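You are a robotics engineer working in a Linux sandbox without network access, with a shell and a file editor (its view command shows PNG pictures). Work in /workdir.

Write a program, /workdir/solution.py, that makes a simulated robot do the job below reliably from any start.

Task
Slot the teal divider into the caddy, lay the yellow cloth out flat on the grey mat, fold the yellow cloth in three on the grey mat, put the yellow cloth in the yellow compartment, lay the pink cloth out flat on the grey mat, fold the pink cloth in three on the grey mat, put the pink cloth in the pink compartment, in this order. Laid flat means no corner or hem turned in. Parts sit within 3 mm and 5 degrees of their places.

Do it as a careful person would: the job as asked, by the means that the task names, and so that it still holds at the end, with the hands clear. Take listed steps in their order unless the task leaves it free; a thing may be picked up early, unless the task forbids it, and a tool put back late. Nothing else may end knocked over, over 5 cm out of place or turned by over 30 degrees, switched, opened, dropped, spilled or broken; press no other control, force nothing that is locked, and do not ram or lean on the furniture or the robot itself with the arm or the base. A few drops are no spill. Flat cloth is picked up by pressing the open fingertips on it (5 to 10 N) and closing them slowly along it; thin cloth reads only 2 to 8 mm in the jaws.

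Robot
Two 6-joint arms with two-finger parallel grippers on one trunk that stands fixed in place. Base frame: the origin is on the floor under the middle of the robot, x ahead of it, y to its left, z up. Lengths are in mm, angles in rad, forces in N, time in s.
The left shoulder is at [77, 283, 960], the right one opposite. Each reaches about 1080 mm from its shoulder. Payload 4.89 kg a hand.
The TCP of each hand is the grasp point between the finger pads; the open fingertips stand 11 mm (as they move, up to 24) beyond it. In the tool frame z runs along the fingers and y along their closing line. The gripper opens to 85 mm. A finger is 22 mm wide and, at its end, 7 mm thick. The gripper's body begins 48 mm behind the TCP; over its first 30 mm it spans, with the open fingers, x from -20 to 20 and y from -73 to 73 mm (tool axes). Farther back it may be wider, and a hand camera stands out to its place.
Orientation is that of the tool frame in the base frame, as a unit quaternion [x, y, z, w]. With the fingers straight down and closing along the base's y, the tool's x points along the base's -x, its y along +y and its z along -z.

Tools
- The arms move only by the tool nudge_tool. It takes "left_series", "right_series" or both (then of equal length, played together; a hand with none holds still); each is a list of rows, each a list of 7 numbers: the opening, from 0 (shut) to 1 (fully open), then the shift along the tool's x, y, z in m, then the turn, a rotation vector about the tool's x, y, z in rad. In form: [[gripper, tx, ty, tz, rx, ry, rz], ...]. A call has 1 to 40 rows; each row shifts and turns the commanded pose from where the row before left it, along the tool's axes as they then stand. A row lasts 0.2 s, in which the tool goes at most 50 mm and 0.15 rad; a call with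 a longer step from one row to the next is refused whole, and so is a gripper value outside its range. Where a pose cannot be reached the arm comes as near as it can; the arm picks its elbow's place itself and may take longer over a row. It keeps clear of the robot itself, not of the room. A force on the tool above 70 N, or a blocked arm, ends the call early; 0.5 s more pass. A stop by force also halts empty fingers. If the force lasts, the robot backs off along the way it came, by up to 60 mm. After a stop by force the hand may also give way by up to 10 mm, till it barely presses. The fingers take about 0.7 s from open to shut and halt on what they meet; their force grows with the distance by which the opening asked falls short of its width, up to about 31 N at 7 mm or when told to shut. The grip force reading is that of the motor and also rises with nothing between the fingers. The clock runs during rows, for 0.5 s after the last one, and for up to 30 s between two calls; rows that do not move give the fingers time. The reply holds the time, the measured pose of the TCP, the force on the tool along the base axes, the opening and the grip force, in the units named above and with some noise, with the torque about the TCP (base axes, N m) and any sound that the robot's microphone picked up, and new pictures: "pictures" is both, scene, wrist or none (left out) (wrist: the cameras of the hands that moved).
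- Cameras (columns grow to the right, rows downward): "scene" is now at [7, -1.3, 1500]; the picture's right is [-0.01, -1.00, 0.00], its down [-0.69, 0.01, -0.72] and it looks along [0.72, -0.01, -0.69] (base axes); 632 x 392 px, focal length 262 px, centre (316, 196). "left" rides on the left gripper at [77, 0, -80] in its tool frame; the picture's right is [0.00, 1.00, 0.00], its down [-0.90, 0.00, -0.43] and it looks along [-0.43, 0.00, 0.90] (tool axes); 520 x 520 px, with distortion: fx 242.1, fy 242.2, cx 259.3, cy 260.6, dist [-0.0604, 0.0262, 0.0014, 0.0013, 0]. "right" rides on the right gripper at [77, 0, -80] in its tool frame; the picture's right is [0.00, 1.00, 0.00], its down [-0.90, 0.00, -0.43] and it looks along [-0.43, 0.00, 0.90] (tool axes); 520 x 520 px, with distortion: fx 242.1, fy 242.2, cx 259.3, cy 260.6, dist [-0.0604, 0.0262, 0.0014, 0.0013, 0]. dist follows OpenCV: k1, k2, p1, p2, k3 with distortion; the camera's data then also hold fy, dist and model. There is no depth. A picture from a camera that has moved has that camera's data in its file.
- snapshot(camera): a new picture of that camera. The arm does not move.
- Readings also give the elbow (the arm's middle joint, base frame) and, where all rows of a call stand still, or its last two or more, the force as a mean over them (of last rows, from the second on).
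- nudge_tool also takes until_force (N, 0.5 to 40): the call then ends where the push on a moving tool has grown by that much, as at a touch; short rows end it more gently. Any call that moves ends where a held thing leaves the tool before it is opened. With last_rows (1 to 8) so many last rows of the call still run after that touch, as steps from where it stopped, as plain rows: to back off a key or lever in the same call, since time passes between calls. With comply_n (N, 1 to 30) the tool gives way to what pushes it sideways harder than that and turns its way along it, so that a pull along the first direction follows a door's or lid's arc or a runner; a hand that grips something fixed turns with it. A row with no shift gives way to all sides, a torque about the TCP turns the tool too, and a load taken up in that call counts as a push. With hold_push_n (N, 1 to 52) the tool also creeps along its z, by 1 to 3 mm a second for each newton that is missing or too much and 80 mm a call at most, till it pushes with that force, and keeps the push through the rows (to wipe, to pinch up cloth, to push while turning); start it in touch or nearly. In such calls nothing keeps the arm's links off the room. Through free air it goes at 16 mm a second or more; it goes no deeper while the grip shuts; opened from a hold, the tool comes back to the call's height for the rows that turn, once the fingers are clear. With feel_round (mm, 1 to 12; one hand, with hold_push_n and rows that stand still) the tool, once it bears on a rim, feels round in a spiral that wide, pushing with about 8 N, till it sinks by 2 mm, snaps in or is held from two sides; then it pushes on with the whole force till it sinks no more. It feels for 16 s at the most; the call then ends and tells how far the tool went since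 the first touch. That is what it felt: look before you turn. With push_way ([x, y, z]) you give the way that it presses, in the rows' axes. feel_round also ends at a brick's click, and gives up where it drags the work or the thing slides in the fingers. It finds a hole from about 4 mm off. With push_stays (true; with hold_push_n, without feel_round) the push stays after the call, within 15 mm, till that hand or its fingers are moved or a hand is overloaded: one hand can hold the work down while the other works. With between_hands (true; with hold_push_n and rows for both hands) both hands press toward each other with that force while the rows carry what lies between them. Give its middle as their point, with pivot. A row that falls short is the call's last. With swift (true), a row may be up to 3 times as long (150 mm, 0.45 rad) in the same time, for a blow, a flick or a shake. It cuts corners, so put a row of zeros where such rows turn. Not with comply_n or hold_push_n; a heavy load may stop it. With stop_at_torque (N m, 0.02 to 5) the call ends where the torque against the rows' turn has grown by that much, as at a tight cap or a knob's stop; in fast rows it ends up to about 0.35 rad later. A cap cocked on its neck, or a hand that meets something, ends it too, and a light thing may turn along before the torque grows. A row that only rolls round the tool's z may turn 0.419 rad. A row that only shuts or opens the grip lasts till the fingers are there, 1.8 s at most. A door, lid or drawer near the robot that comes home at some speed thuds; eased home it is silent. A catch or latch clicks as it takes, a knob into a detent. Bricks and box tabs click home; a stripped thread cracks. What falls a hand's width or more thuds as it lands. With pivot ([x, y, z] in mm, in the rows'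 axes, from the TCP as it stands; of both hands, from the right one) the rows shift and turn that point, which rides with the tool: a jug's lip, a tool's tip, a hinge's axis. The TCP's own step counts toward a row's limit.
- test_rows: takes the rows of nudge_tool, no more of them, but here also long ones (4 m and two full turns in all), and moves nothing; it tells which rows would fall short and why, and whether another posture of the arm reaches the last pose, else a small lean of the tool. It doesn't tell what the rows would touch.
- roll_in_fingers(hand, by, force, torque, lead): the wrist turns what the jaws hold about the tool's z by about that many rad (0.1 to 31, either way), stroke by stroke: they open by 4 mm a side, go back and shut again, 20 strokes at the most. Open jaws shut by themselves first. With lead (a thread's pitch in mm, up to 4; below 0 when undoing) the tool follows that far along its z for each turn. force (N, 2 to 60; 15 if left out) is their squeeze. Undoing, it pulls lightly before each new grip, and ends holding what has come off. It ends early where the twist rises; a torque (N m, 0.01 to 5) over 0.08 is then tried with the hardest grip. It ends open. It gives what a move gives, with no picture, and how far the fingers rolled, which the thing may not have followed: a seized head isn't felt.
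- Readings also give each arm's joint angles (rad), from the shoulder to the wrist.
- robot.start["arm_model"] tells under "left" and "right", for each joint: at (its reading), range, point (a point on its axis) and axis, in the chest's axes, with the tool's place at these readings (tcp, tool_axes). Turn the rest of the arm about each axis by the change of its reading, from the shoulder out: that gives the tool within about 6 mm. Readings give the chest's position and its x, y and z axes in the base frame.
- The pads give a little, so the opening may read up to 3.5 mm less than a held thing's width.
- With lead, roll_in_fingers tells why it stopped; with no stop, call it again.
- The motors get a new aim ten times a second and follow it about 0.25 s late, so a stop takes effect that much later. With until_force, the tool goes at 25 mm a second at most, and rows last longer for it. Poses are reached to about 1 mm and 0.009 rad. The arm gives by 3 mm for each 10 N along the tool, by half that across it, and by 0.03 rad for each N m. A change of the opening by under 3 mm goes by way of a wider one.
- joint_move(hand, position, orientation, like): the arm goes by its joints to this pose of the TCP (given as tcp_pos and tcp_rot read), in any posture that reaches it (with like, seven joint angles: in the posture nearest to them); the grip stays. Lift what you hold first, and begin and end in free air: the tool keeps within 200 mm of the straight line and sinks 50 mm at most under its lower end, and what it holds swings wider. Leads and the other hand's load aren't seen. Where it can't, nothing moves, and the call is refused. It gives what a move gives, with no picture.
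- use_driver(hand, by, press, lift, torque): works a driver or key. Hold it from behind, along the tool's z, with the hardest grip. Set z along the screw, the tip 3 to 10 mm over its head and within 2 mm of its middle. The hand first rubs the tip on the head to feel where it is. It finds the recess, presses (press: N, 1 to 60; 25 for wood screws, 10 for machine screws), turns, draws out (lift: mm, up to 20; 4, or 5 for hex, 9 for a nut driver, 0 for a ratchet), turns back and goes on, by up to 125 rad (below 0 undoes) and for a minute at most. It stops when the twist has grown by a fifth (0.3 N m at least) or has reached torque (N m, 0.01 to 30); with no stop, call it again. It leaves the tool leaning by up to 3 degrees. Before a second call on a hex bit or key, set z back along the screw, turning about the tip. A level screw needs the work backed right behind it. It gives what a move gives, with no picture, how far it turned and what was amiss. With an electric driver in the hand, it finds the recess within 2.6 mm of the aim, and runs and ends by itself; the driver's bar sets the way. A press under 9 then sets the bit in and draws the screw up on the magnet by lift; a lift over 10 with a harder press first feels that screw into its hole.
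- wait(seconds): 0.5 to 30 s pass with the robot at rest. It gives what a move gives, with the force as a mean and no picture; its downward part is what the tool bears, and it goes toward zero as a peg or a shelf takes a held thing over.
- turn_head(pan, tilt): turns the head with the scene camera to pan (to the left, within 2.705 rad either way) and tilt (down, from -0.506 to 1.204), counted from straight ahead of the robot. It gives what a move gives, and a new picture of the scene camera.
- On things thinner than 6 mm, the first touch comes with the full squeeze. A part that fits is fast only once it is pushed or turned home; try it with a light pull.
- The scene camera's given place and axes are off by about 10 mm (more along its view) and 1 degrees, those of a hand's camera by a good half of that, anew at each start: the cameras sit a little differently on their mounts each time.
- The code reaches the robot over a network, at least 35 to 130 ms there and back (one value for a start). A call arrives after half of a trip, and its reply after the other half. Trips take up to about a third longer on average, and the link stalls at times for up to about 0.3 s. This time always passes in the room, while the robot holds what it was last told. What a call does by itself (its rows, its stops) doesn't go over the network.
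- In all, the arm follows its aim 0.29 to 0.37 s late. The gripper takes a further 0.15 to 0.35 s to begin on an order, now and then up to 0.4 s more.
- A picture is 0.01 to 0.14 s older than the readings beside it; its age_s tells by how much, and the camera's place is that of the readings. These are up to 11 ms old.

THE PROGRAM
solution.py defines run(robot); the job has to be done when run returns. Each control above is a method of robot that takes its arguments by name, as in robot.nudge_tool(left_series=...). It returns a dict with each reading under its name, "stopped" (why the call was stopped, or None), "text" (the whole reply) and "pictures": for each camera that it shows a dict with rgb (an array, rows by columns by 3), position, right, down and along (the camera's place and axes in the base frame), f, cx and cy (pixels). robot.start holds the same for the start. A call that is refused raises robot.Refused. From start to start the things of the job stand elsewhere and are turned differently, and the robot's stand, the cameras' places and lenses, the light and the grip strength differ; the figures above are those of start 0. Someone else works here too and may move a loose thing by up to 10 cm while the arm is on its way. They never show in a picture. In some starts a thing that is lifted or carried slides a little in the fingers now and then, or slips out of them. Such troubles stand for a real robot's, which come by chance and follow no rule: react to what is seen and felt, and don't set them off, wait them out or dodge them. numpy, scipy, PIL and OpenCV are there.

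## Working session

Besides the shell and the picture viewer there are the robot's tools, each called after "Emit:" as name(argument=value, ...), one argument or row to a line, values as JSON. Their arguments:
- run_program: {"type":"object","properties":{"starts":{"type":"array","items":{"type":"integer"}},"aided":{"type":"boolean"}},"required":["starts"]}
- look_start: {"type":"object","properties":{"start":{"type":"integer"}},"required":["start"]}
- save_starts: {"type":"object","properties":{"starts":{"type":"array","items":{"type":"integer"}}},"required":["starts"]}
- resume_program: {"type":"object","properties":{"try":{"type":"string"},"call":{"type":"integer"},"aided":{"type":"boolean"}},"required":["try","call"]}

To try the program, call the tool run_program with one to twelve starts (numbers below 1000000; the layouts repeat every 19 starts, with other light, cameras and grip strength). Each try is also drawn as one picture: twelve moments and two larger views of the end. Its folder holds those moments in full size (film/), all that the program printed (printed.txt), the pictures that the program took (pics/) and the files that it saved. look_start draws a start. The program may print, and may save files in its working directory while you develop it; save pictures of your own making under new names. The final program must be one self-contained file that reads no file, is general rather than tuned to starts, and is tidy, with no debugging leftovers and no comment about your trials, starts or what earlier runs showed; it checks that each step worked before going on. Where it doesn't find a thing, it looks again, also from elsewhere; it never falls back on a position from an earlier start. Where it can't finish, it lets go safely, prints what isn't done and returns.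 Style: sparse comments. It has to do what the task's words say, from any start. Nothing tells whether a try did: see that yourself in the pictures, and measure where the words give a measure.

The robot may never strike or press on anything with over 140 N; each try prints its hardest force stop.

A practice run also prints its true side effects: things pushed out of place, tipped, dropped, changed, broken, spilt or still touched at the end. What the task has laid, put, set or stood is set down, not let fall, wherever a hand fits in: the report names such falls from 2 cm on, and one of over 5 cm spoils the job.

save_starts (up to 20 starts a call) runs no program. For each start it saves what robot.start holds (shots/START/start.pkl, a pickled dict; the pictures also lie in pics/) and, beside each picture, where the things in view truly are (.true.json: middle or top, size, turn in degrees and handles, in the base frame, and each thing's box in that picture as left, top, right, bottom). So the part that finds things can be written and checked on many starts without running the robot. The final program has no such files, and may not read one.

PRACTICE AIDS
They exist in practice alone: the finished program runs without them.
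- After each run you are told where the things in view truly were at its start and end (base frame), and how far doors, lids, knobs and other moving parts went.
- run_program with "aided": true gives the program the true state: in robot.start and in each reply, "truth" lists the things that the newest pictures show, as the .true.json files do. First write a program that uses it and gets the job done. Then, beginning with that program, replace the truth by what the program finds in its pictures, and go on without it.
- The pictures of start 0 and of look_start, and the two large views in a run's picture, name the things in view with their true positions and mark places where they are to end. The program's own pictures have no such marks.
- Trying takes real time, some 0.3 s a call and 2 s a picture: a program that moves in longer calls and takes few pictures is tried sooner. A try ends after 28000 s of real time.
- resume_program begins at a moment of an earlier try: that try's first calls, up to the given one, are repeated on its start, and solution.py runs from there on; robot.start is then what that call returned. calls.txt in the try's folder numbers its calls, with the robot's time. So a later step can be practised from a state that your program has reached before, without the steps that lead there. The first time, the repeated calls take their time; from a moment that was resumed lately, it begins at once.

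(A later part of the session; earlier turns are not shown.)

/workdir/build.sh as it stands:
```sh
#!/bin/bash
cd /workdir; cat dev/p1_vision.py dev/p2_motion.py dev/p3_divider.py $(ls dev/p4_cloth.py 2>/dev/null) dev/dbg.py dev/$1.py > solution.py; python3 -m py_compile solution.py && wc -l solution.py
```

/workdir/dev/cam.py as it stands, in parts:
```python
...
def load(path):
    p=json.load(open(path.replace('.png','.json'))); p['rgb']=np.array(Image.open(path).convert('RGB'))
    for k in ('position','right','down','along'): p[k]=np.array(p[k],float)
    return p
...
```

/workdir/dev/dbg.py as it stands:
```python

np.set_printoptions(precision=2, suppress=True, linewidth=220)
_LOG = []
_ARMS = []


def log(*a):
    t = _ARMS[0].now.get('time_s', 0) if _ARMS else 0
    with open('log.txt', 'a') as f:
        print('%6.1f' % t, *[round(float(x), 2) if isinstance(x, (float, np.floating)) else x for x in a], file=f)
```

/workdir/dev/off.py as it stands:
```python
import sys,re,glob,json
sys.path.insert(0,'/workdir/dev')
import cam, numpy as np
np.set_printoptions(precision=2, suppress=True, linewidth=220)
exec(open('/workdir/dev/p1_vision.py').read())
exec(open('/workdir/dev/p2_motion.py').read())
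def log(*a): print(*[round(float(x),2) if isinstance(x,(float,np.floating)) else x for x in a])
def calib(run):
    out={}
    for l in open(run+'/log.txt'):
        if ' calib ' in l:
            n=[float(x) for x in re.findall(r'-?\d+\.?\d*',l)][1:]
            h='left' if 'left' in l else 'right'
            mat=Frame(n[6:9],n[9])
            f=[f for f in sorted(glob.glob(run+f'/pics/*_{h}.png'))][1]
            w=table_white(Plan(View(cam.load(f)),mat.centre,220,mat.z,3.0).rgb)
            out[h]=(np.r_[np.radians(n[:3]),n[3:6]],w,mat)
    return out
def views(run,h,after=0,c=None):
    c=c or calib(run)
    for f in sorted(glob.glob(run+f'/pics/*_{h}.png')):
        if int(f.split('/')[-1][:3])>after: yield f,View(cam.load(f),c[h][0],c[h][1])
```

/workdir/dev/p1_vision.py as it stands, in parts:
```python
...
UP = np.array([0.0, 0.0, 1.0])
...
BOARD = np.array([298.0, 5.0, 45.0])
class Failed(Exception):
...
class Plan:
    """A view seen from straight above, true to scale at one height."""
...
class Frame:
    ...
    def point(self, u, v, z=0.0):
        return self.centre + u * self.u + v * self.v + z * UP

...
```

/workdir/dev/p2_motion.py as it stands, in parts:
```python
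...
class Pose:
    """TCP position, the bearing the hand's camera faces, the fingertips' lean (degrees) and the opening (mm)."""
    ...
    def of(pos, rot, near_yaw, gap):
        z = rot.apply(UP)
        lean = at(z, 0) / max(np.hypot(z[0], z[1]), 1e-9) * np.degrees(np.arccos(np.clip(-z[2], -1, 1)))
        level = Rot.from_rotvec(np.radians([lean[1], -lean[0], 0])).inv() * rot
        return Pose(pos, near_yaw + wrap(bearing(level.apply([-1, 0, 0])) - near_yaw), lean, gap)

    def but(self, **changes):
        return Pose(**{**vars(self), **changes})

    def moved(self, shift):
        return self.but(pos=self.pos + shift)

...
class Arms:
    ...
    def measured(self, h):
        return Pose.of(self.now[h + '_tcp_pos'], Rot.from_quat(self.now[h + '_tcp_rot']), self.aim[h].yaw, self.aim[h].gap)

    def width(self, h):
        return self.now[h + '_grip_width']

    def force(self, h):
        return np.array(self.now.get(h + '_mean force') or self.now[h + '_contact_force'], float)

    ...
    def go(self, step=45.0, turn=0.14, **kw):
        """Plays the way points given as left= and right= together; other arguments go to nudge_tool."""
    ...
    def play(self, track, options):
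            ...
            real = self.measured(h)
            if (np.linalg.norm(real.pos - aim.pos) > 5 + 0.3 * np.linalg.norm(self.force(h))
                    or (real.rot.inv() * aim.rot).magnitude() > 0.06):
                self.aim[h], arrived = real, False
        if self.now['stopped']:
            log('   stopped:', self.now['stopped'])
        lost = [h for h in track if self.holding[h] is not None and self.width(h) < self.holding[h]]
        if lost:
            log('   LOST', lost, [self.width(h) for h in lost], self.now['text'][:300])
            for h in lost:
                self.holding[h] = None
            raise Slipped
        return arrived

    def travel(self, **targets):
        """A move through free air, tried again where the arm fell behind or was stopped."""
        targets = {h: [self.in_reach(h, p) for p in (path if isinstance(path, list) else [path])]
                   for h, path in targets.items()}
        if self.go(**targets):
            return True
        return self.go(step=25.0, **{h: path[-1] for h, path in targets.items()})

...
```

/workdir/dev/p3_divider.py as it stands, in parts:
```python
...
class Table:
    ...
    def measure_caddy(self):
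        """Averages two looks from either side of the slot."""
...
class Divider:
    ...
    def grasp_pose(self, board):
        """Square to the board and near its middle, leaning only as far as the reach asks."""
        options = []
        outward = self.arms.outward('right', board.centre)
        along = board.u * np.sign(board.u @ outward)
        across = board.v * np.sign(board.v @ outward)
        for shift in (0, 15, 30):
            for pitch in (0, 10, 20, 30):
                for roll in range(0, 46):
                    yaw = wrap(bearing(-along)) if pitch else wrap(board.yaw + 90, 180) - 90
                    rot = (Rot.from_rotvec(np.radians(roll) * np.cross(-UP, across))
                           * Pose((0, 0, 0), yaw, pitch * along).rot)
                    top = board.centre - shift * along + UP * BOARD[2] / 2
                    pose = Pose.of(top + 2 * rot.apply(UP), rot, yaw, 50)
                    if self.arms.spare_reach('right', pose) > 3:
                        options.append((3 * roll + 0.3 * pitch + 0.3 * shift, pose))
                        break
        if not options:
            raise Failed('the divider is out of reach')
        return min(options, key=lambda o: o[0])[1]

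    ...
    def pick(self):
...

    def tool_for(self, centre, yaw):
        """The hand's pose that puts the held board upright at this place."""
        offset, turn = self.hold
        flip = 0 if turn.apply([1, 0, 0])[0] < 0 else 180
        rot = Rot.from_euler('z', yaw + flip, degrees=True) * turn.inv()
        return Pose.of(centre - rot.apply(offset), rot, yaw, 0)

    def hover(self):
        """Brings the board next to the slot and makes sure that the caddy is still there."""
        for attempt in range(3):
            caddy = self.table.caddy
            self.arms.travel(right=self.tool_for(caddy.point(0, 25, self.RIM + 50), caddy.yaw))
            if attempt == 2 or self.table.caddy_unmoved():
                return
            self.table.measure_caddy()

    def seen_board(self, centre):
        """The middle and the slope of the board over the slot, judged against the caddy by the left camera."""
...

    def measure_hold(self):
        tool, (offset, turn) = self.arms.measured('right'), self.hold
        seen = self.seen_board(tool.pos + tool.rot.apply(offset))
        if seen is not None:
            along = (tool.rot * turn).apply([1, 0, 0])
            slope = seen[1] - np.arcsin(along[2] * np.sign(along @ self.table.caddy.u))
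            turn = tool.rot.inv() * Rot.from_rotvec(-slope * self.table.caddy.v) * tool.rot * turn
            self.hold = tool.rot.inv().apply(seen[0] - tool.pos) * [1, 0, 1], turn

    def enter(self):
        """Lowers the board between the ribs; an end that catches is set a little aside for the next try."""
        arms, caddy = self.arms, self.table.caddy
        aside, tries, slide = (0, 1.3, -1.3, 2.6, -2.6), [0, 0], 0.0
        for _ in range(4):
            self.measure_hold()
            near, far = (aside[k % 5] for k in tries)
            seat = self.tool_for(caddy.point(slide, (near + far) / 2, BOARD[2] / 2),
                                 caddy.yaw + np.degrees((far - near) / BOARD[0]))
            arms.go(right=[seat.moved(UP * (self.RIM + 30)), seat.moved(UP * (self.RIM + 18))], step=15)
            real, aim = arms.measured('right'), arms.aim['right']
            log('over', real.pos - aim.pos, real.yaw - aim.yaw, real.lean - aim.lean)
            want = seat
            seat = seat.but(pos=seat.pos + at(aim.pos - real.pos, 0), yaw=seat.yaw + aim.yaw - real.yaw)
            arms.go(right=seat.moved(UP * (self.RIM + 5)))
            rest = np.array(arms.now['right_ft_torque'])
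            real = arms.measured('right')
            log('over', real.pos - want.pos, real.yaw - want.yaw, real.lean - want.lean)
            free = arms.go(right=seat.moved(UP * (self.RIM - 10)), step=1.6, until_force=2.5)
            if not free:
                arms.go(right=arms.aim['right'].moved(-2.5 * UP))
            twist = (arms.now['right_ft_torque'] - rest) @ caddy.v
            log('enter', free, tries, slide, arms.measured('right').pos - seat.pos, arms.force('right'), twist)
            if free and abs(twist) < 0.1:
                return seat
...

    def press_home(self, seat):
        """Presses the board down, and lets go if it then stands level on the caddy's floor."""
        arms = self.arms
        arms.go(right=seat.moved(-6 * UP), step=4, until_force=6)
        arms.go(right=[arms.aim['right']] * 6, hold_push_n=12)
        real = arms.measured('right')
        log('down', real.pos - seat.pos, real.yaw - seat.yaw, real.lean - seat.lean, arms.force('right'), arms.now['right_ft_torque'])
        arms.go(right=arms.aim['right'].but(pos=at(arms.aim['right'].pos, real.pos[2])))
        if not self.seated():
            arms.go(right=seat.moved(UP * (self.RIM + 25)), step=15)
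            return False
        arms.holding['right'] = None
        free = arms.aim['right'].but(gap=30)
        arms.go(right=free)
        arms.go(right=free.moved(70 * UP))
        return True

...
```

Emit:
run_program(
  starts=[0,2,4,6,12],
)

```text
start 0: the program ran to its end; ended at 97 s after 71 calls; force stops 0; side effects: caddy divider is still touched; picture: runs/010_start0/film.png
truly, at the start (base frame, mm): caddy divider middle [1021.0, -112.0, 768.0], turned -69.0 degrees; yellow cloth middle [703.0, 300.0, 756.0]; grey mat top [760.0, -25.0, 742.0], turned -90.0 degrees; yellow compartment top [765.0, -285.0, 745.0], turned -90.0 degrees; pink cloth middle [877.0, 318.0, 757.0]; pink compartment top [765.0, -415.0, 745.0], turned -90.0 degrees; tin middle [715.0, 470.0, 749.0], turned -78.0 degrees; wash tub middle [792.0, 311.0, 757.0], turned -85.0 degrees; ring cutter middle [815.0, 470.0, 750.0], turned -90.0 degrees; pink box right front ear middle [689.0, 568.0, 741.0], turned to -0.0 degrees (shut 90.0, open 0.0); pink box right side middle [791.0, 568.0, 741.0], turned to 0.0 degrees (shut 90.0, open 0.0); cloth caddy middle [765.0, -350.0, 760.0], turned -90.0 degrees; pink box right back ear middle [893.0, 568.0, 741.0], turned to 0.0 degrees (shut 90.0, open 0.0)
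truly, at the end (base frame, mm): caddy divider middle [796.0, -292.0, 898.0], turned 0.0 degrees; grey mat top [760.0, -25.0, 742.0], turned -90.0 degrees; yellow compartment top [765.0, -285.0, 745.0], turned -90.0 degrees; pink compartment top [765.0, -415.0, 745.0], turned -90.0 degrees; cloth caddy middle [765.0, -350.0, 760.0], turned -90.0 degrees; divider rest middle [1033.0, -108.0, 749.0], turned -69.0 degrees
truly, parts that move: pink box right front ear turns from 90 (shut) to 0 (open) degrees: -0 at the start, -0 to -0 on the way, -0 at the end; pink box right side turns from 90 (shut) to 0 (open) degrees: 0 at the start, 0 to 0 on the way, 0 at the end; pink box right back ear turns from 90 (shut) to 0 (open) degrees: 0 at the start, 0 to 0 on the way, 0 at the end; pink box inner wall turns from 90 (shut) to 0 (open) degrees: -0 at the start, -0 to -0 on the way, -0 at the end; pink box wall top turns from 90 (shut) to 0 (open) degrees: -0 at the start, -0 to -0 on the way, -0 at the end; pink box front wall turns from 90 (shut) to 0 (open) degrees: -0 at the start, -0 to -0 on the way, -0 at the end

start 2: the program ran to its end; ended at 97 s after 71 calls; force stops 0; side effects: caddy divider is still touched; picture: runs/010_start2/film.png
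truly, at the start (base frame, mm): caddy divider middle [1006.0, -160.0, 768.0], turned -91.0 degrees; yellow cloth middle [709.0, 200.0, 756.0]; grey mat top [760.0, -125.0, 742.0], turned -90.0 degrees; yellow compartment top [765.0, -385.0, 745.0], turned -90.0 degrees; pink cloth middle [882.0, 183.0, 757.0]; pink compartment top [765.0, -515.0, 745.0], turned -90.0 degrees; cloth caddy middle [765.0, -450.0, 760.0], turned -90.0 degrees; wash tub middle [798.0, 194.0, 757.0], turned -96.0 degrees; tin middle [715.0, 370.0, 749.0], turned -78.0 degrees
truly, at the end (base frame, mm): caddy divider middle [802.0, -391.0, 901.0], turned 0.0 degrees; grey mat top [760.0, -125.0, 742.0], turned -90.0 degrees; yellow compartment top [765.0, -385.0, 745.0], turned -90.0 degrees; pink cloth middle [882.0, 183.0, 757.0]; pink compartment top [765.0, -515.0, 745.0], turned -90.0 degrees; cloth caddy middle [765.0, -450.0, 760.0], turned -90.0 degrees; divider rest middle [1014.0, -162.0, 749.0], turned -91.0 degrees
truly, parts that move: pink box inner wall turns from 90 (shut) to 0 (open) degrees: -0 at the start, -0 to -0 on the way, -0 at the end; pink box right front ear turns from 90 (shut) to 0 (open) degrees: -0 at the start, -0 to -0 on the way, -0 at the end; pink box wall top turns from 90 (shut) to 0 (open) degrees: -0 at the start, -0 to -0 on the way, -0 at the end; pink box front wall turns from 90 (shut) to 0 (open) degrees: -0 at the start, -0 to -0 on the way, -0 at the end; pink box right side turns from 90 (shut) to 0 (open) degrees: 0 at the start, 0 to 0 on the way, 0 at the end

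start 4: the program ran to its end; ended at 97 s after 69 calls; force stops 0; side effects: caddy divider is still touched; picture: runs/010_start4/film.png
truly, at the start (base frame, mm): caddy divider middle [845.0, -176.0, 768.0], turned -98.0 degrees; yellow cloth middle [555.0, 252.0, 756.0]; grey mat top [610.0, -75.0, 742.0], turned -90.0 degrees; yellow compartment top [615.0, -335.0, 745.0], turned -90.0 degrees; pink cloth middle [729.0, 261.0, 757.0]; pink compartment top [615.0, -465.0, 745.0], turned -90.0 degrees; wash tub middle [644.0, 258.0, 757.0], turned -88.0 degrees; ring cutter middle [665.0, 420.0, 750.0], turned -90.0 degrees; tin middle [565.0, 420.0, 749.0], turned -78.0 degrees; pink box right side middle [641.0, 518.0, 741.0], turned to 0.0 degrees (shut 90.0, open 0.0); pink box right back ear middle [743.0, 518.0, 741.0], turned to 0.0 degrees (shut 90.0, open 0.0); cloth caddy middle [615.0, -400.0, 760.0], turned -90.0 degrees; pink box right front ear middle [539.0, 518.0, 741.0], turned to -0.0 degrees (shut 90.0, open 0.0); pink box right lid wing middle [843.0, 529.0, 741.0], turned to 0.0 degrees (shut 90.0, open 0.0); divider rest middle [845.0, -176.0, 749.0], turned -98.0 degrees; pink box middle [641.0, 630.0, 741.0], turned -90.0 degrees
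truly, at the end (base frame, mm): caddy divider middle [645.0, -340.0, 902.0], turned 0.0 degrees; yellow cloth middle [555.0, 252.0, 756.0]; grey mat top [610.0, -75.0, 742.0], turned -90.0 degrees; yellow compartment top [615.0, -335.0, 745.0], turned -90.0 degrees; pink cloth middle [729.0, 261.0, 757.0]; pink compartment top [615.0, -465.0, 745.0], turned -90.0 degrees; cloth caddy middle [615.0, -400.0, 760.0], turned -90.0 degrees; divider rest middle [844.0, -175.0, 749.0], turned -98.0 degrees
truly, parts that move: pink box right side turns from 90 (shut) to 0 (open) degrees: 0 at the start, 0 to 0 on the way, 0 at the end; pink box right back ear turns from 90 (shut) to 0 (open) degrees: 0 at the start, 0 to 0 on the way, 0 at the end; pink box right front ear turns from 90 (shut) to 0 (open) degrees: -0 at the start, -0 to -0 on the way, -0 at the end; pink box right lid wing turns from 90 (shut) to 0 (open) degrees: 0 at the start, 0 to 0 on the way, 0 at the end; pink box inner wall turns from 90 (shut) to 0 (open) degrees: -0 at the start, -0 to -0 on the way, -0 at the end; pink box wall top turns from 90 (shut) to 0 (open) degrees: -0 at the start, -0 to -0 on the way, -0 at the end; pink box front wall turns from 90 (shut) to 0 (open) degrees: -0 at the start, -0 to -0 on the way, -0 at the end

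start 6: the program ran to its end; ended at 96 s after 71 calls; force stops 0; side effects: caddy divider is still touched; picture: runs/010_start6/film.png
truly, at the start (base frame, mm): caddy divider middle [908.0, -57.0, 768.0], turned -78.0 degrees; yellow cloth middle [661.0, 314.0, 756.0]; grey mat top [660.0, -25.0, 742.0], turned -90.0 degrees; yellow compartment top [665.0, -285.0, 745.0], turned -90.0 degrees; pink cloth middle [831.0, 275.0, 757.0]; pink compartment top [665.0, -415.0, 745.0], turned -90.0 degrees; tin middle [615.0, 470.0, 749.0], turned -78.0 degrees; wash tub middle [748.0, 296.0, 757.0], turned -104.0 degrees; ring cutter middle [715.0, 470.0, 750.0], turned -90.0 degrees; cloth caddy middle [665.0, -350.0, 760.0], turned -90.0 degrees; pink box right side middle [691.0, 568.0, 741.0], turned to 0.0 degrees (shut 90.0, open 0.0); pink box right front ear middle [589.0, 568.0, 741.0], turned to -0.0 degrees (shut 90.0, open 0.0); pink box right back ear middle [793.0, 568.0, 741.0], turned to 0.0 degrees (shut 90.0, open 0.0)
truly, at the end (base frame, mm): caddy divider middle [700.0, -289.0, 883.0], turned 0.0 degrees; yellow cloth middle [661.0, 314.0, 756.0]; grey mat top [660.0, -25.0, 742.0], turned -90.0 degrees; yellow compartment top [665.0, -285.0, 745.0], turned -90.0 degrees; pink cloth middle [831.0, 275.0, 757.0]; pink compartment top [665.0, -415.0, 745.0], turned -90.0 degrees; cloth caddy middle [665.0, -350.0, 760.0], turned -90.0 degrees; divider rest middle [908.0, -58.0, 749.0], turned -78.0 degrees
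truly, parts that move: pink box right side turns from 90 (shut) to 0 (open) degrees: 0 at the start, 0 to 0 on the way, 0 at the end; pink box right front ear turns from 90 (shut) to 0 (open) degrees: -0 at the start, -0 to -0 on the way, -0 at the end; pink box right back ear turns from 90 (shut) to 0 (open) degrees: 0 at the start, 0 to 0 on the way, 0 at the end; pink box inner wall turns from 90 (shut) to 0 (open) degrees: -0 at the start, -0 to -0 on the way, -0 at the end; pink box wall top turns from 90 (shut) to 0 (open) degrees: -0 at the start, -0 to -0 on the way, -0 at the end; pink box front wall turns from 90 (shut) to 0 (open) degrees: -0 at the start, -0 to -0 on the way, -0 at the end

start 12: the program ran to its end; ended at 67 s after 41 calls; force stops 0; side effects: none; picture: runs/010_start12/film.png
truly, at the start (base frame, mm): caddy divider middle [958.0, 84.0, 768.0], turned -84.0 degrees; yellow cloth middle [685.0, 377.0, 756.0]; grey mat top [710.0, 75.0, 742.0], turned -90.0 degrees; yellow compartment top [715.0, -185.0, 745.0], turned -90.0 degrees; pink cloth middle [859.0, 370.0, 757.0]; pink compartment top [715.0, -315.0, 745.0], turned -90.0 degrees; cloth caddy middle [715.0, -250.0, 760.0], turned -90.0 degrees; wash tub middle [774.0, 375.0, 757.0], turned -93.0 degrees; tin middle [665.0, 570.0, 749.0], turned -78.0 degrees; ring cutter middle [765.0, 570.0, 750.0], turned -90.0 degrees; pink box right front ear middle [639.0, 668.0, 741.0], turned to -0.0 degrees (shut 90.0, open 0.0)
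truly, at the end (base frame, mm): caddy divider middle [929.0, 63.0, 746.0], turned -80.0 degrees; yellow cloth middle [685.0, 377.0, 756.0]; grey mat top [710.0, 75.0, 742.0], turned -90.0 degrees; yellow compartment top [715.0, -185.0, 745.0], turned -90.0 degrees; pink cloth middle [859.0, 370.0, 757.0]; pink compartment top [715.0, -315.0, 745.0], turned -90.0 degrees; cloth caddy middle [715.0, -250.0, 760.0], turned -90.0 degrees; tin middle [665.0, 570.0, 749.0], turned -78.0 degrees; divider rest middle [972.0, 84.0, 749.0], turned -84.0 degrees; pink box right front ear middle [639.0, 668.0, 741.0], turned to -0.0 degrees (shut 90.0, open 0.0); wash tub middle [774.0, 375.0, 757.0], turned -93.0 degrees; ring cutter middle [765.0, 570.0, 750.0], turned -90.0 degrees
truly, parts that move: pink box right front ear turns from 90 (shut) to 0 (open) degrees: -0 at the start, -0 to -0 on the way, -0 at the end
```

```bash
cd /workdir; for s in 0 2 4 6 12; do echo == $s; grep -v -e calib -e stopped -e fit_ -e closed runs/010_start$s/log.txt | cut -c1-130 | head -16; done
```

```text
== 0
  51.3   standing [1022.1  -113.65  765.25] -68.3 300.22
  71.6 seen [0.15 0.   1.1 ] -0.3 -1.39 298.71
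  73.1 over [ 0.88  0.27 -0.34] 0.04 [ 0.08 -0.11  0.  ]
  74.0 over [ 0.08  0.57 40.46] 0.04 [0.19 0.   0.  ]
  75.9 enter False [0, 0] 0.0 [ 0.36  0.84 38.36] [-0.1  0.4  2.4] 0.34
  76.8 seen [-0.23 -0.   -3.5 ] -0.21 0.65 298.28
  77.9 over [0.64 0.22 0.56] 0.29 [0.24 0.   0.  ]
  78.8 over [-0.16  0.22 39.96] -0.29 [ 0.24 -0.12  0.  ]
  81.5 enter False [1, 0] 0.0 [ 1.38  0.53 33.56] [-0.4  0.2  3.2] -0.47
  82.4 seen [-0.98 -0.    0.01] -0.25 0.96 298.21
  83.6 over [ 1.4   0.57 -0.43] 0.04 [ 0.18 -0.11  0.  ]
  84.4 over [-0.2  -0.53 39.77] 0.04 [ 0.18 -0.11  0.  ]
  86.8 enter False [1, 1] 0.0 [ 1.3   0.13 34.07] [0.6 1.1 2.2] 0.36
  87.7 seen [ 0.28  0.   -0.06] -0.3 -0.64 298.49
  88.8 over [ 0.4  -0.13 -0.1 ] -0.0 [-0.12 -0.11  0.  ]
  89.7 over [ 0.4   0.07 40.2 ] -0.0 [-0.12 -0.11  0.  ]
== 2
  48.9   standing [1006.67 -160.56  767.07] 88.63 299.71
  69.2 seen [ 3.34  0.01 -0.4 ] 5.86 4.21 295.74
  70.6 over [-0.68  0.14  1.34] -0.02 [-0.    0.16  0.  ]
  71.6 over [-0.08  0.24 42.14] -0.02 [-0.    0.16  0.  ]
  74.4 enter False [0, 0] 0.0 [-0.55 -0.21 35.74] [-3.   1.2  6.5] -0.19
  75.3 seen [ 5.28  0.02 -0.93] 4.26 1.12 295.94
  76.7 over [ 0.06  0.39 -0.39] -0.27 [0.1  0.26 0.  ]
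  77.6 over [-0.74  0.19 39.31] 0.2 [0.1  0.06 0.  ]
  80.5 enter False [0, 1] 0.0 [-0.49 -0.71 34.81] [ 1.2 -0.8  4.4] -0.09
  81.4 seen [5.21 0.02 0.18] 4.14 -0.81 295.86
  82.6 over [-0.67 -0.45  0.79] 0.02 [-0.16  0.18  0.  ]
  83.6 over [ 0.23 -0.55 41.29] 0.02 [-0.16  0.18  0.  ]
  86.4 enter False [1, 2] 0.0 [-0.84 -0.89 34.99] [-1.5  1.5  6.6] -0.1
  87.3 seen [2.5  0.01 0.25] 4.32 4.16 295.94
  88.6 over [-1.25 -0.72 -0.83] -0.26 [-0.26  0.27  0.  ]
  89.5 over [-0.25  0.08 38.17] 0.2 [-0.25  0.06  0.  ]
== 4
  49.5   standing [ 844.42 -176.12  766.38] 81.96 298.17
  69.7 seen [-3.14  0.01 -0.46] -2.85 -0.77 300.3
  71.2 over [-0.32 -0.22 -0.24] -0.09 [-0.15  0.23  0.  ]
  72.1 over [-0.42  0.08 39.56] -0.09 [-0.15  0.23  0.  ]
  74.9 enter False [0, 0] 0.0 [-0.45 -0.45 34.06] [-1.   0.7  4.8] 0.07
  75.8 seen [-2.85  0.01  1.01] -2.77 0.54 298.58
  77.1 over [-0.68  0.28 -0.33] -0.09 [0.1  0.23 0.  ]
  78.0 over [-0.78 -0.12 39.67] -0.09 [0.1  0.23 0.  ]
  80.8 enter True [1, 1] 0.0 [-0.66  0.15 25.37] [ 0.4 -1.1  1.3] 0.23
  81.7 seen [-2.57  0.01  0.03] -2.8 -17.09 298.72
  83.0 over [-0.1   0.18  0.22] -0.03 [0.04 0.22 0.  ]
  83.9 over [ 0.1  -0.02 40.22] -0.03 [0.04 0.22 0.  ]
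  86.6 enter True [2, 1] 0.0 [-0.6   0.56 26.02] [-0.6 -0.2  0.8] -0.17
  87.5 seen [-2.55  0.01  0.37] -2.94 15.11 299.2
  88.8 over [-0.23  0.68 -0.25] -0.09 [0.16 0.2  0.  ]
  89.7 over [-0.33 -0.32 39.95] -0.09 [0.27 0.2  0.  ]
== 6
  49.0   standing [907.44 -56.6  767.13] -78.12 298.11
  67.9 seen [ -1.75   0.   -11.58] -2.61 -4.04 298.0
  69.3 over [ 0.77 -0.19  0.07] -0.11 [-0.32  0.11  0.  ]
  70.2 over [-0.43  0.81 40.57] -0.11 [0.15 0.11 0.  ]
  72.2 enter False [0, 0] 0.0 [ 0.55  0.61 40.17] [-1.   0.2  4.2] 0.01
  74.0 seen [-1.99  0.   -5.47] -2.45 -0.95 297.56
  75.2 over [ 0.44  0.   -0.89] -0.11 [-0.18  0.11  0.  ]
  76.1 over [-0.06 -0.1  39.21] -0.11 [-0.18  0.11  0.  ]
  78.7 enter False [1, 1] 0.0 [ 0.38  0.01 34.61] [0.2 0.1 6. ] 0.22
  79.6 seen [-2.62  0.01  0.6 ] -2.55 -0.16 297.39
  80.8 over [-0.33  0.32 -0.1 ] -0.03 [-0.04  0.15  0.  ]
  81.7 over [ 0.17 -0.78 39.7 ] -0.03 [-0.04  0.15  0.  ]
  84.3 enter False [2, 1] 0.0 [ 0.34 -0.46 33.3 ] [-1.2 -0.1  2.1] -0.35
  85.2 seen [-1.66  0.   -0.02] -2.48 -0.18 297.53
  86.4 over [-0.05 -0.7   0.28] -0.11 [ 0.08 -0.    0.  ]
  87.3 over [-0.05  0.5  39.88] -0.11 [ 0.08 -0.    0.  ]
== 12
  50.1   standing [957.53  83.33 767.08] -84.2 299.41
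  63.2    LOST ['right'] [0.0] time_s: 63.2
left_tcp_pos: [482.4, 438.4, 1050.5]
left_tcp_rot: [0.001, 1.0, 0.001, 0.0]
left_contact_force: [-0.8, 0.8, -0.4]
left_ft_torque: [0.01, 0.0, -0.01]
left_grip_width: 85.1
left_grip_force: 0.0
left_joint angles: [-0.365, -0.194, 0.0, 1.981, 1.787, 1.573, -0.368]
left_elbow: [-12.9, 383.2
  63.2 SLIPPED
```

```bash
cd /workdir && python3 - <<'EOF'
import json,glob
f=glob.glob('shots/4/**/*scene*.true.json',recursive=True)[0]
t=json.load(open(f))
t=t if isinstance(t,list) else t.get('things',t)
for x in t:
    if 'divider' in str(x.get('name')) or 'cadd' in str(x.get('name')) : print(x)
EOF
sed -n 36,48p runs/010_start12/calls.txt; ls runs/010_start12/film; python3 - <<'EOF'
exec(open('/workdir/dev/off.py').read())
ims=[]
for s,(x,y) in ((4,(615,-400)),(0,(765,-350)),(6,(665,-350))):
    run=f'runs/010_start{s}'; c=calib(run)
    vs=[v for f,v in views(run,'right',26,c)][:2]
    for v in vs:
        row=[]
        for e in (-1,1):
            p=Plan(v,np.array([x+e*147,y]),np.array([25,25]),c['right'][2].z+37,0.2)
            row.append(np.clip(p.rgb*230,0,255).astype(np.uint8))
        ims.append(np.vstack(row))
cv2.imwrite('v/a.png',np.hstack(ims)[...,::-1])
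EOF
```

```text
{'name': 'caddy divider', 'centre': [845.0, -176.0, 768.0], 'size': [298.0, 5.0, 45.0], 'yaw': -98.0, 'tilt': 0, 'foot_top_z': [746.0, 791.0], 'box': [300, 141, 385, 153]}
{'name': 'cloth caddy', 'centre': [615.0, -400.0, 760.0], 'size': [260.0, 310.0, 40.0], 'yaw': -90.0, 'tilt': 0, 'foot_top_z': [740.0, 780.0], 'box': [372, 151, 490, 240]}
{'name': 'divider rest', 'centre': [845.0, -176.0, 749.0], 'size': [180.0, 44.0, 18.0], 'yaw': -98.0, 'tilt': 0, 'foot_top_z': [740.0, 758.0], 'box': [317, 150, 367, 158]}
36 60.7 s nudge_tool
37 62.0 s nudge_tool
38 63.2 s nudge_tool
39 63.3 s snapshot
40 66.4 s nudge_tool
41 66.5 s snapshot
00_0s.png
01_4s.png
02_10s.png
03_16s.png
04_29s.png
05_36s.png
06_37s.png
07_44s.png
08_45s.png
09_54s.png
10_63s.png
11_67s.png
```

View /workdir/v/a.png

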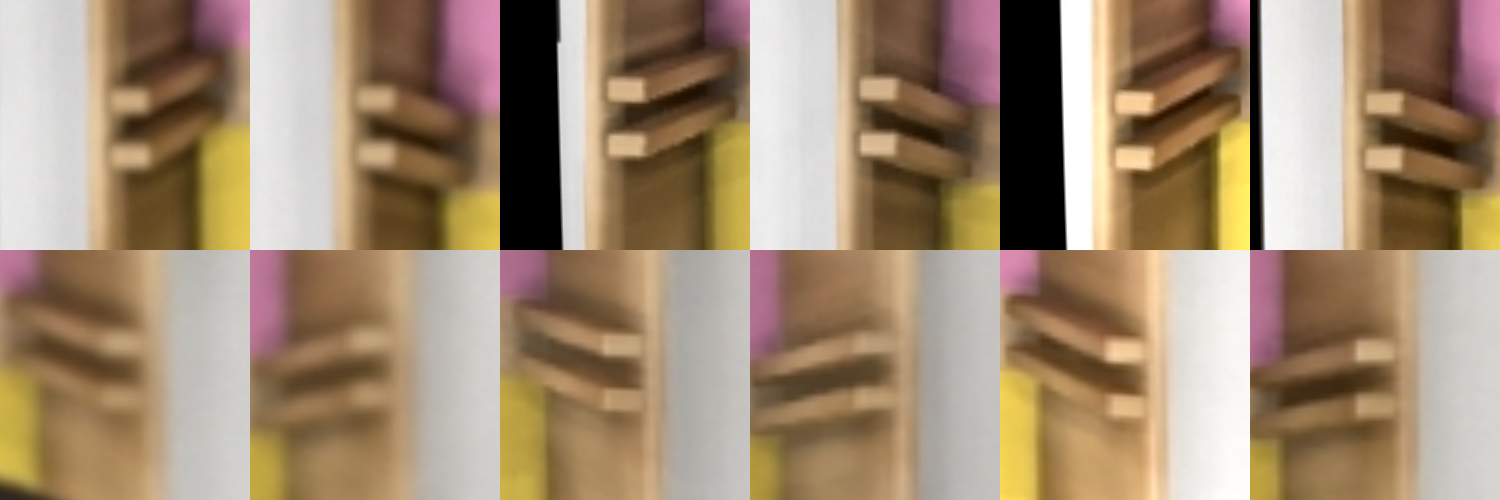

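View /workdir/runs/010_start12/film.png

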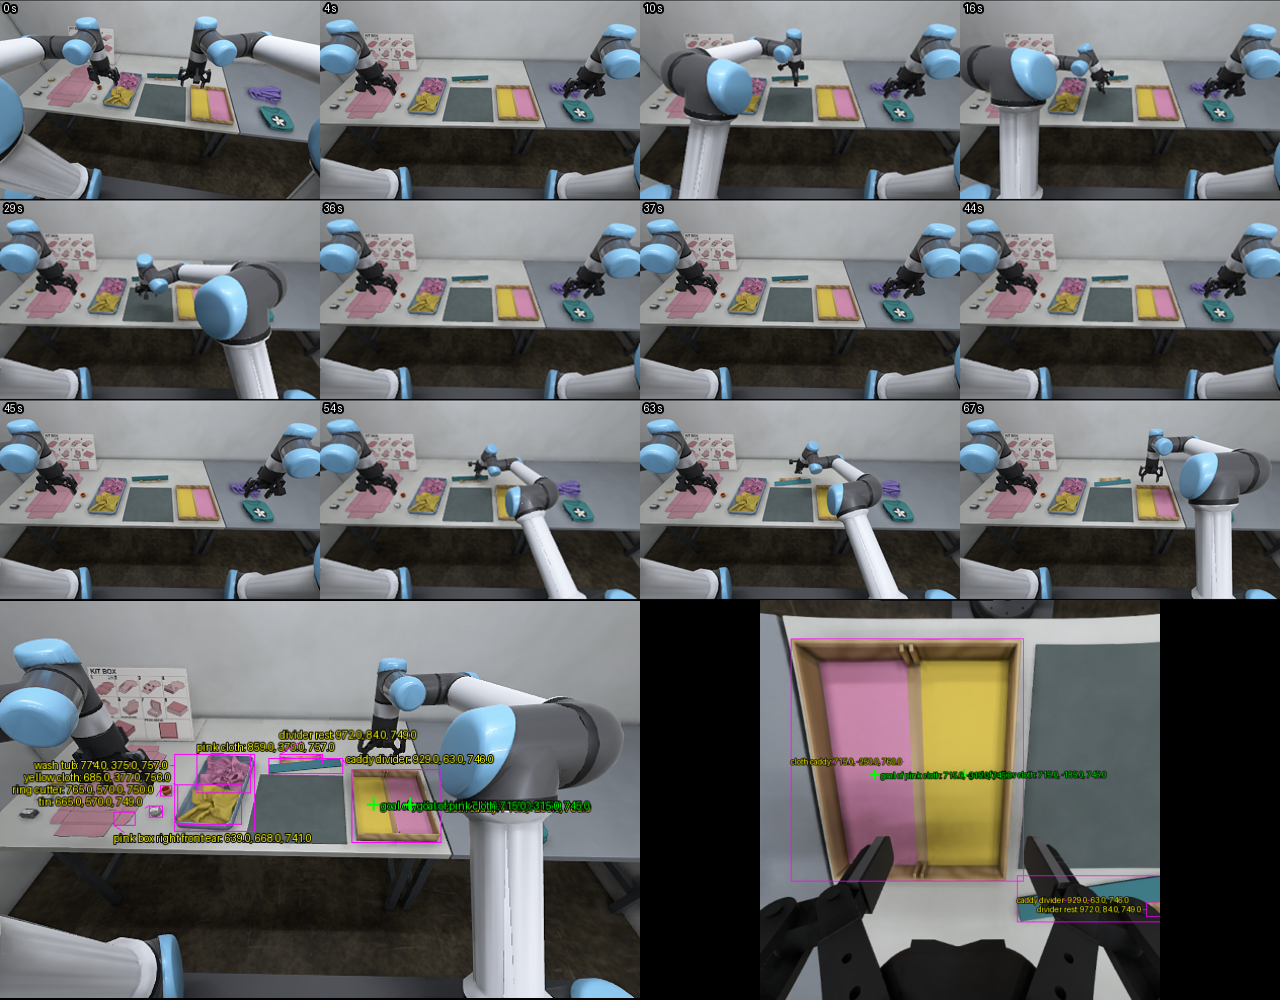

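```bash
cd /workdir && grep stopped runs/010_start12/log.txt; python3 - <<'EOF'
p=open('dev/p3_divider.py').read()
p=p.replace("pose = Pose.of(top + 2 * rot.apply(UP), rot, yaw, 50)","pose = Pose.of(top + (12 - 0.25 * roll) * rot.apply(UP), rot, yaw, 50)")
a=p.index("    def tool_for("); b=p.index("    def hover(")
p=p[:a]+'''    def tool_for(self, near, far, slide=0.0):
        """The hand's pose that puts the held board's lower corners at (aside, height over the caddy's floor)."""
        caddy, (offset, turn) = self.table.caddy, self.hold
        aside, rise = np.subtract(far, near) / BOARD[0]
        board = Rot.from_euler('ZY', [np.radians(caddy.yaw) + aside, -np.arcsin(rise)])
        centre = caddy.point(slide, *np.add(near, far) / 2) + board.apply(UP) * BOARD[2] / 2
        rot = board * Rot.from_euler('z', np.pi * (turn.apply([1, 0, 0])[0] > 0)) * turn.inv()
        return Pose.of(centre - rot.apply(offset), rot, caddy.yaw, 0)

'''+p[b:]
p=p.replace("""            caddy = self.table.caddy
            self.arms.travel(right=self.tool_for(caddy.point(0, 25, self.RIM + 50), caddy.yaw))""","""            self.arms.travel(right=self.tool_for((25, self.RIM + 28), (25, self.RIM + 28)))""")
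a=p.index("    def measure_hold("); b=p.index("    def press_home(")
p=p[:a]+'''    def measure_hold(self):
        """Updates how the board sits in the fingers; returns the heights of its near and far lower corner."""
        tool, (offset, turn) = self.arms.measured('right'), self.hold
        seen = self.seen_board(tool.pos + tool.rot.apply(offset))
        if seen is None:
            raise Failed('the held divider could not be seen')
        centre, slope = seen
        along = (tool.rot * turn).apply([1, 0, 0])
        slipped = slope - np.arcsin(along[2] * np.sign(along @ self.table.caddy.u))
        turn = tool.rot.inv() * Rot.from_rotvec(-slipped * self.table.caddy.v) * tool.rot * turn
        self.hold = tool.rot.inv().apply(centre - tool.pos) * [1, 0, 1], turn
        return centre[2] - self.table.caddy.z - BOARD[2] / 2 + np.array([-0.5, 0.5]) * slope * BOARD[0]

    def enter(self, sweep):
        """Feels the far end into its ribs, then the near end; each sweeps from side to side as it sinks."""
        arms, rim = self.arms, self.RIM
        t = np.linspace(0, 1, 38)
        wobble = sweep * np.sin(6 * np.pi * t) * np.interp(t, [0, 0.2, 0.75, 1], [0.5, 1, 1, 0.3])
        arms.go(right=self.tool_for((0, rim + 30), (0, rim + 14), -2), step=20)
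        self.measure_hold()
        arms.go(right=[self.tool_for((0, rim + 18), (w, rim + 1 - 12 * k), -2) for w, k in zip(wobble, t)])
        heights = self.measure_hold()
        log('far', heights - rim, arms.force('right'), arms.now['right_ft_torque'])
        if heights[1] > rim - 6:
            return False
        arms.go(right=[self.tool_for((0, rim + 10), (0, rim - 14), slide) for slide in (-1, 1, 2.2)])
        log('wall', arms.force('right'), arms.now['right_ft_torque'])
        arms.go(right=[self.tool_for((w, rim + 2 - 13 * k), (0, rim - 14), 2.2 - k) for w, k in zip(wobble, t)])
        heights = self.measure_hold()
        log('near', heights - rim, arms.force('right'), arms.now['right_ft_torque'])
        return heights.max() < rim - 6

'''+p[b:]
a=p.index("    def press_home(")
p=p[:a]+'''    def press_home(self):
        """Presses the board down, and lets go if it then stands level on the caddy's floor."""
        arms = self.arms
        arms.go(right=[self.tool_for((0, 14), (0, 14)), self.tool_for((0, -6), (0, -6))], step=4, until_force=6)
        level = arms.aim['right']
        arms.go(right=[level] * 6, hold_push_n=12)
        log('down', arms.measured('right').pos - self.tool_for((0, 0), (0, 0)).pos, arms.force('right'), arms.now['right_ft_torque'])
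        arms.go(right=level)
        if not self.seated():
            return False
        arms.holding['right'] = None
        arms.go(right=level.but(gap=30))
        arms.go(right=level.but(gap=30).moved(80 * UP))
        return True

    def seated(self):
        place = self.table.caddy.point(0, 0, BOARD[2] / 2)
        seen = self.seen_board(place)
        return seen is not None and abs(seen[0] - place)[2] < 5 and abs(seen[1]) < 0.02

    def slot_in(self):
        self.table.measure_caddy()
        self.pick()
        self.hover()
        for attempt in range(3):
            if self.enter(2.5 + 0.7 * (attempt % 3)) and self.press_home():
                log('seated', self.seated())
                return
            self.arms.go(right=self.arms.aim['right'].moved(45 * UP), step=12)
'''
open('dev/p3_divider.py','w').write(p)
p=open('dev/p2_motion.py').read()
p=p.replace("[self.width(h) for h in lost], self.now['text'][:300])","[self.width(h) for h in lost])")
open('dev/p2_motion.py','w').write(p)
EOF
./build.sh e6
```

```text
799 solution.py
```

Emit:
run_program(
  starts=[0,2,4,6],
)

```text
start 0: the program ran to its end; ended at 107 s after 68 calls; force stops 0; side effects: none; picture: runs/011_start0/film.png
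truly, at the start (base frame, mm): caddy divider middle [1021.0, -112.0, 768.0], turned -69.0 degrees; yellow cloth middle [703.0, 300.0, 756.0]; grey mat top [760.0, -25.0, 742.0], turned -90.0 degrees; yellow compartment top [765.0, -285.0, 745.0], turned -90.0 degrees; pink cloth middle [877.0, 318.0, 757.0]; pink compartment top [765.0, -415.0, 745.0], turned -90.0 degrees; tin middle [715.0, 470.0, 749.0], turned -78.0 degrees; wash tub middle [792.0, 311.0, 757.0], turned -85.0 degrees; ring cutter middle [815.0, 470.0, 750.0], turned -90.0 degrees; pink box right front ear middle [689.0, 568.0, 741.0], turned to -0.0 degrees (shut 90.0, open 0.0); pink box right side middle [791.0, 568.0, 741.0], turned to 0.0 degrees (shut 90.0, open 0.0); cloth caddy middle [765.0, -350.0, 760.0], turned -90.0 degrees; pink box right back ear middle [893.0, 568.0, 741.0], turned to 0.0 degrees (shut 90.0, open 0.0)
truly, at the end (base frame, mm): caddy divider middle [764.0, -351.0, 767.0], turned 0.0 degrees; grey mat top [760.0, -25.0, 742.0], turned -90.0 degrees; yellow compartment top [764.0, -286.0, 745.0], turned -90.0 degrees; pink compartment top [764.0, -416.0, 745.0], turned -90.0 degrees; cloth caddy middle [764.0, -351.0, 760.0], turned -90.0 degrees; divider rest middle [1035.0, -107.0, 749.0], turned -68.0 degrees
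truly, parts that move: pink box right front ear turns from 90 (shut) to 0 (open) degrees: -0 at the start, -0 to -0 on the way, -0 at the end; pink box right side turns from 90 (shut) to 0 (open) degrees: 0 at the start, 0 to 0 on the way, 0 at the end; pink box right back ear turns from 90 (shut) to 0 (open) degrees: 0 at the start, 0 to 0 on the way, 0 at the end; pink box inner wall turns from 90 (shut) to 0 (open) degrees: -0 at the start, -0 to -0 on the way, -0 at the end; pink box wall top turns from 90 (shut) to 0 (open) degrees: -0 at the start, -0 to -0 on the way, -0 at the end; pink box front wall turns from 90 (shut) to 0 (open) degrees: -0 at the start, -0 to -0 on the way, -0 at the end

start 2: the program ran to its end; ended at 104 s after 57 calls; force stops 0; side effects: none; picture: runs/011_start2/film.png
truly, at the start (base frame, mm): caddy divider middle [1006.0, -160.0, 768.0], turned -91.0 degrees; yellow cloth middle [709.0, 200.0, 756.0]; grey mat top [760.0, -125.0, 742.0], turned -90.0 degrees; yellow compartment top [765.0, -385.0, 745.0], turned -90.0 degrees; pink cloth middle [882.0, 183.0, 757.0]; pink compartment top [765.0, -515.0, 745.0], turned -90.0 degrees; cloth caddy middle [765.0, -450.0, 760.0], turned -90.0 degrees; wash tub middle [798.0, 194.0, 757.0], turned -96.0 degrees; tin middle [715.0, 370.0, 749.0], turned -78.0 degrees
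truly, at the end (base frame, mm): caddy divider middle [765.0, -450.0, 767.0], turned 0.0 degrees; grey mat top [760.0, -125.0, 742.0], turned -90.0 degrees; yellow compartment top [766.0, -385.0, 745.0], turned -90.0 degrees; pink cloth middle [882.0, 183.0, 757.0]; pink compartment top [766.0, -515.0, 745.0], turned -90.0 degrees; cloth caddy middle [766.0, -450.0, 760.0], turned -90.0 degrees; divider rest middle [1012.0, -163.0, 749.0], turned -92.0 degrees
truly, parts that move: pink box inner wall turns from 90 (shut) to 0 (open) degrees: -0 at the start, -0 to -0 on the way, -0 at the end; pink box right front ear turns from 90 (shut) to 0 (open) degrees: -0 at the start, -0 to -0 on the way, -0 at the end; pink box wall top turns from 90 (shut) to 0 (open) degrees: -0 at the start, -0 to -0 on the way, -0 at the end; pink box front wall turns from 90 (shut) to 0 (open) degrees: -0 at the start, -0 to -0 on the way, -0 at the end; pink box right side turns from 90 (shut) to 0 (open) degrees: 0 at the start, 0 to 0 on the way, 0 at the end

start 4: the program ran to its end; ended at 99 s after 57 calls; force stops 0; side effects: none; picture: runs/011_start4/film.png
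truly, at the start (base frame, mm): caddy divider middle [845.0, -176.0, 768.0], turned -98.0 degrees; yellow cloth middle [555.0, 252.0, 756.0]; grey mat top [610.0, -75.0, 742.0], turned -90.0 degrees; yellow compartment top [615.0, -335.0, 745.0], turned -90.0 degrees; pink cloth middle [729.0, 261.0, 757.0]; pink compartment top [615.0, -465.0, 745.0], turned -90.0 degrees; wash tub middle [644.0, 258.0, 757.0], turned -88.0 degrees; ring cutter middle [665.0, 420.0, 750.0], turned -90.0 degrees; tin middle [565.0, 420.0, 749.0], turned -78.0 degrees; pink box right side middle [641.0, 518.0, 741.0], turned to 0.0 degrees (shut 90.0, open 0.0); pink box right back ear middle [743.0, 518.0, 741.0], turned to 0.0 degrees (shut 90.0, open 0.0); cloth caddy middle [615.0, -400.0, 760.0], turned -90.0 degrees; pink box right front ear middle [539.0, 518.0, 741.0], turned to -0.0 degrees (shut 90.0, open 0.0); pink box right lid wing middle [843.0, 529.0, 741.0], turned to 0.0 degrees (shut 90.0, open 0.0); divider rest middle [845.0, -176.0, 749.0], turned -98.0 degrees; pink box middle [641.0, 630.0, 741.0], turned -90.0 degrees
truly, at the end (base frame, mm): caddy divider middle [616.0, -400.0, 767.0], turned 0.0 degrees; yellow cloth middle [555.0, 252.0, 756.0]; grey mat top [610.0, -75.0, 742.0], turned -90.0 degrees; yellow compartment top [617.0, -335.0, 745.0], turned -90.0 degrees; pink cloth middle [729.0, 261.0, 757.0]; pink compartment top [617.0, -465.0, 745.0], turned -90.0 degrees; cloth caddy middle [617.0, -400.0, 760.0], turned -90.0 degrees; divider rest middle [845.0, -176.0, 749.0], turned -98.0 degrees
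truly, parts that move: pink box right side turns from 90 (shut) to 0 (open) degrees: 0 at the start, 0 to 0 on the way, 0 at the end; pink box right back ear turns from 90 (shut) to 0 (open) degrees: 0 at the start, 0 to 0 on the way, 0 at the end; pink box right front ear turns from 90 (shut) to 0 (open) degrees: -0 at the start, -0 to -0 on the way, -0 at the end; pink box right lid wing turns from 90 (shut) to 0 (open) degrees: 0 at the start, 0 to 0 on the way, 0 at the end; pink box inner wall turns from 90 (shut) to 0 (open) degrees: -0 at the start, -0 to -0 on the way, -0 at the end; pink box wall top turns from 90 (shut) to 0 (open) degrees: -0 at the start, -0 to -0 on the way, -0 at the end; pink box front wall turns from 90 (shut) to 0 (open) degrees: -0 at the start, -0 to -0 on the way, -0 at the end

start 6: the program ran to its end; ended at 99 s after 57 calls; force stops 0; side effects: none; picture: runs/011_start6/film.png
truly, at the start (base frame, mm): caddy divider middle [908.0, -57.0, 768.0], turned -78.0 degrees; yellow cloth middle [661.0, 314.0, 756.0]; grey mat top [660.0, -25.0, 742.0], turned -90.0 degrees; yellow compartment top [665.0, -285.0, 745.0], turned -90.0 degrees; pink cloth middle [831.0, 275.0, 757.0]; pink compartment top [665.0, -415.0, 745.0], turned -90.0 degrees; tin middle [615.0, 470.0, 749.0], turned -78.0 degrees; wash tub middle [748.0, 296.0, 757.0], turned -104.0 degrees; ring cutter middle [715.0, 470.0, 750.0], turned -90.0 degrees; cloth caddy middle [665.0, -350.0, 760.0], turned -90.0 degrees; pink box right side middle [691.0, 568.0, 741.0], turned to 0.0 degrees (shut 90.0, open 0.0); pink box right front ear middle [589.0, 568.0, 741.0], turned to -0.0 degrees (shut 90.0, open 0.0); pink box right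 back ear middle [793.0, 568.0, 741.0], turned to 0.0 degrees (shut 90.0, open 0.0)
truly, at the end (base frame, mm): caddy divider middle [672.0, -349.0, 767.0], turned 0.0 degrees; yellow cloth middle [661.0, 314.0, 756.0]; grey mat top [660.0, -25.0, 742.0], turned -90.0 degrees; yellow compartment top [671.0, -284.0, 745.0], turned -90.0 degrees; pink cloth middle [831.0, 275.0, 757.0]; pink compartment top [671.0, -414.0, 745.0], turned -90.0 degrees; cloth caddy middle [671.0, -349.0, 760.0], turned -90.0 degrees; divider rest middle [909.0, -57.0, 749.0], turned -78.0 degrees
truly, parts that move: pink box right side turns from 90 (shut) to 0 (open) degrees: 0 at the start, 0 to 0 on the way, 0 at the end; pink box right front ear turns from 90 (shut) to 0 (open) degrees: -0 at the start, -0 to -0 on the way, -0 at the end; pink box right back ear turns from 90 (shut) to 0 (open) degrees: 0 at the start, 0 to 0 on the way, 0 at the end; pink box inner wall turns from 90 (shut) to 0 (open) degrees: -0 at the start, -0 to -0 on the way, -0 at the end; pink box wall top turns from 90 (shut) to 0 (open) degrees: -0 at the start, -0 to -0 on the way, -0 at the end; pink box front wall turns from 90 (shut) to 0 (open) degrees: -0 at the start, -0 to -0 on the way, -0 at the end
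```

```bash
cd /workdir; for s in 0 2 4 6; do echo == $s; grep -v -e calib -e stopped -e fit_ -e closed -e standing runs/011_start$s/log.txt | cut -c1-130 | head -22; done
```

```text
== 0
  78.3 seen [1.86 0.   5.66] 0.62 -17.52 298.31
  87.6 seen [ 0.47  0.   -0.11] 0.17 -24.56 298.04
  87.6 far [ 13.31 -11.27] [-0.1  0.7 -0.3] [0.03, -0.03, 0.03]
  89.0 wall [-3.6  0.   0.8] [0.0, -0.12, 0.0]
  97.3 seen [-0.21 -0.   -0.14] 0.44 -0.79 298.36
  97.3 near [-14.67 -15.46] [2.1 0.1 0.3] [0.01, 0.03, -0.02]
 101.4 down [-1.65  0.69  0.94] [-0.9  -0.08  9.68] [-0.03, 0.37, -0.02]
 102.2 seen [-0.7  -0.   -1.79] -0.55 2.28 290.97
 105.1 seen [-1.03 -0.   -1.51] -0.5 2.18 290.78
 105.1 seated True
== 2
  75.7 seen [ 3.05 -0.    1.8 ] 4.47 -11.66 293.54
  84.2 seen [ 3.99 -0.    0.56] 3.12 -29.5 294.31
  84.2 far [ 19.4  -10.15] [ 0.   0.  -0.5] [-0.01, 0.01, 0.0]
  85.7 wall [-2.9 -0.3  1.2] [0.0, -0.11, 0.01]
  94.0 seen [ 3.27 -0.    0.23] 4.42 -2.46 294.34
  94.0 near [ -9.32 -11.78] [-0.2  1.5 -0.5] [-0.01, 0.0, 0.0]
  98.5 down [-2.18  0.5   2.87] [5.34 0.23 9.  ] [0.01, 0.1, 0.02]
  99.4 seen [ 3.11 -0.    2.48] 4.27 3.05 287.95
 102.2 seen [ 3.06 -0.    1.44] 4.23 3.46 287.39
 102.2 seated True
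== 4
  70.5 seen [-2.26  0.01  0.89] -1.01 -13.43 298.51
  79.0 seen [-0.27  0.   -0.17] -1.14 -28.32 298.81
  79.0 far [ 16.85 -11.52] [-1.1  0.2 -0.2] [0.01, -0.05, 0.07]
  80.5 wall [-3.8 -0.9  1.1] [0.0, -0.09, 0.04]
  88.8 seen [-1.22  0.01  0.1 ] 0.82 -5.0 299.1
  88.8 near [-10.82 -15.82] [ 2.5 -0.8 -0.1] [-0.03, -0.01, 0.03]
  93.2 down [-1.49  0.71  0.13] [-2.34  0.29  9.64] [0.02, 0.16, 0.08]
  94.1 seen [-0.82  0.   -2.36] 0.7 3.91 291.5
  96.9 seen [-0.74  0.   -1.79] 0.64 4.11 291.56
  96.9 seated True
== 6
  70.0 seen [-0.32  0.   -4.51] -1.92 -18.61 299.94
  78.4 seen [-2.04  0.    0.16] -1.68 -26.55 299.17
  78.4 far [18.73 -7.85] [-1.3  0.5 -0.5] [0.03, -0.05, -0.02]
  79.8 wall [-3.2  1.   0.5] [0.02, 0.02, -0.03]
  88.1 seen [-1.62  0.   -0.22] 2.23 -3.75 299.22
  88.1 near [ -9.97 -13.72] [-0.6 -0.5 -0.8] [0.02, 0.02, -0.04]
  92.6 down [ 3.03  0.24 -1.25] [-2.55  0.11 11.17] [0.0, 0.31, -0.02]
  93.4 seen [ 3.57 -0.   -2.42] 4.8 0.03 293.04
  96.5 seen [ 3.58 -0.   -2.59] 4.84 -0.2 293.19
  96.5 seated True
```

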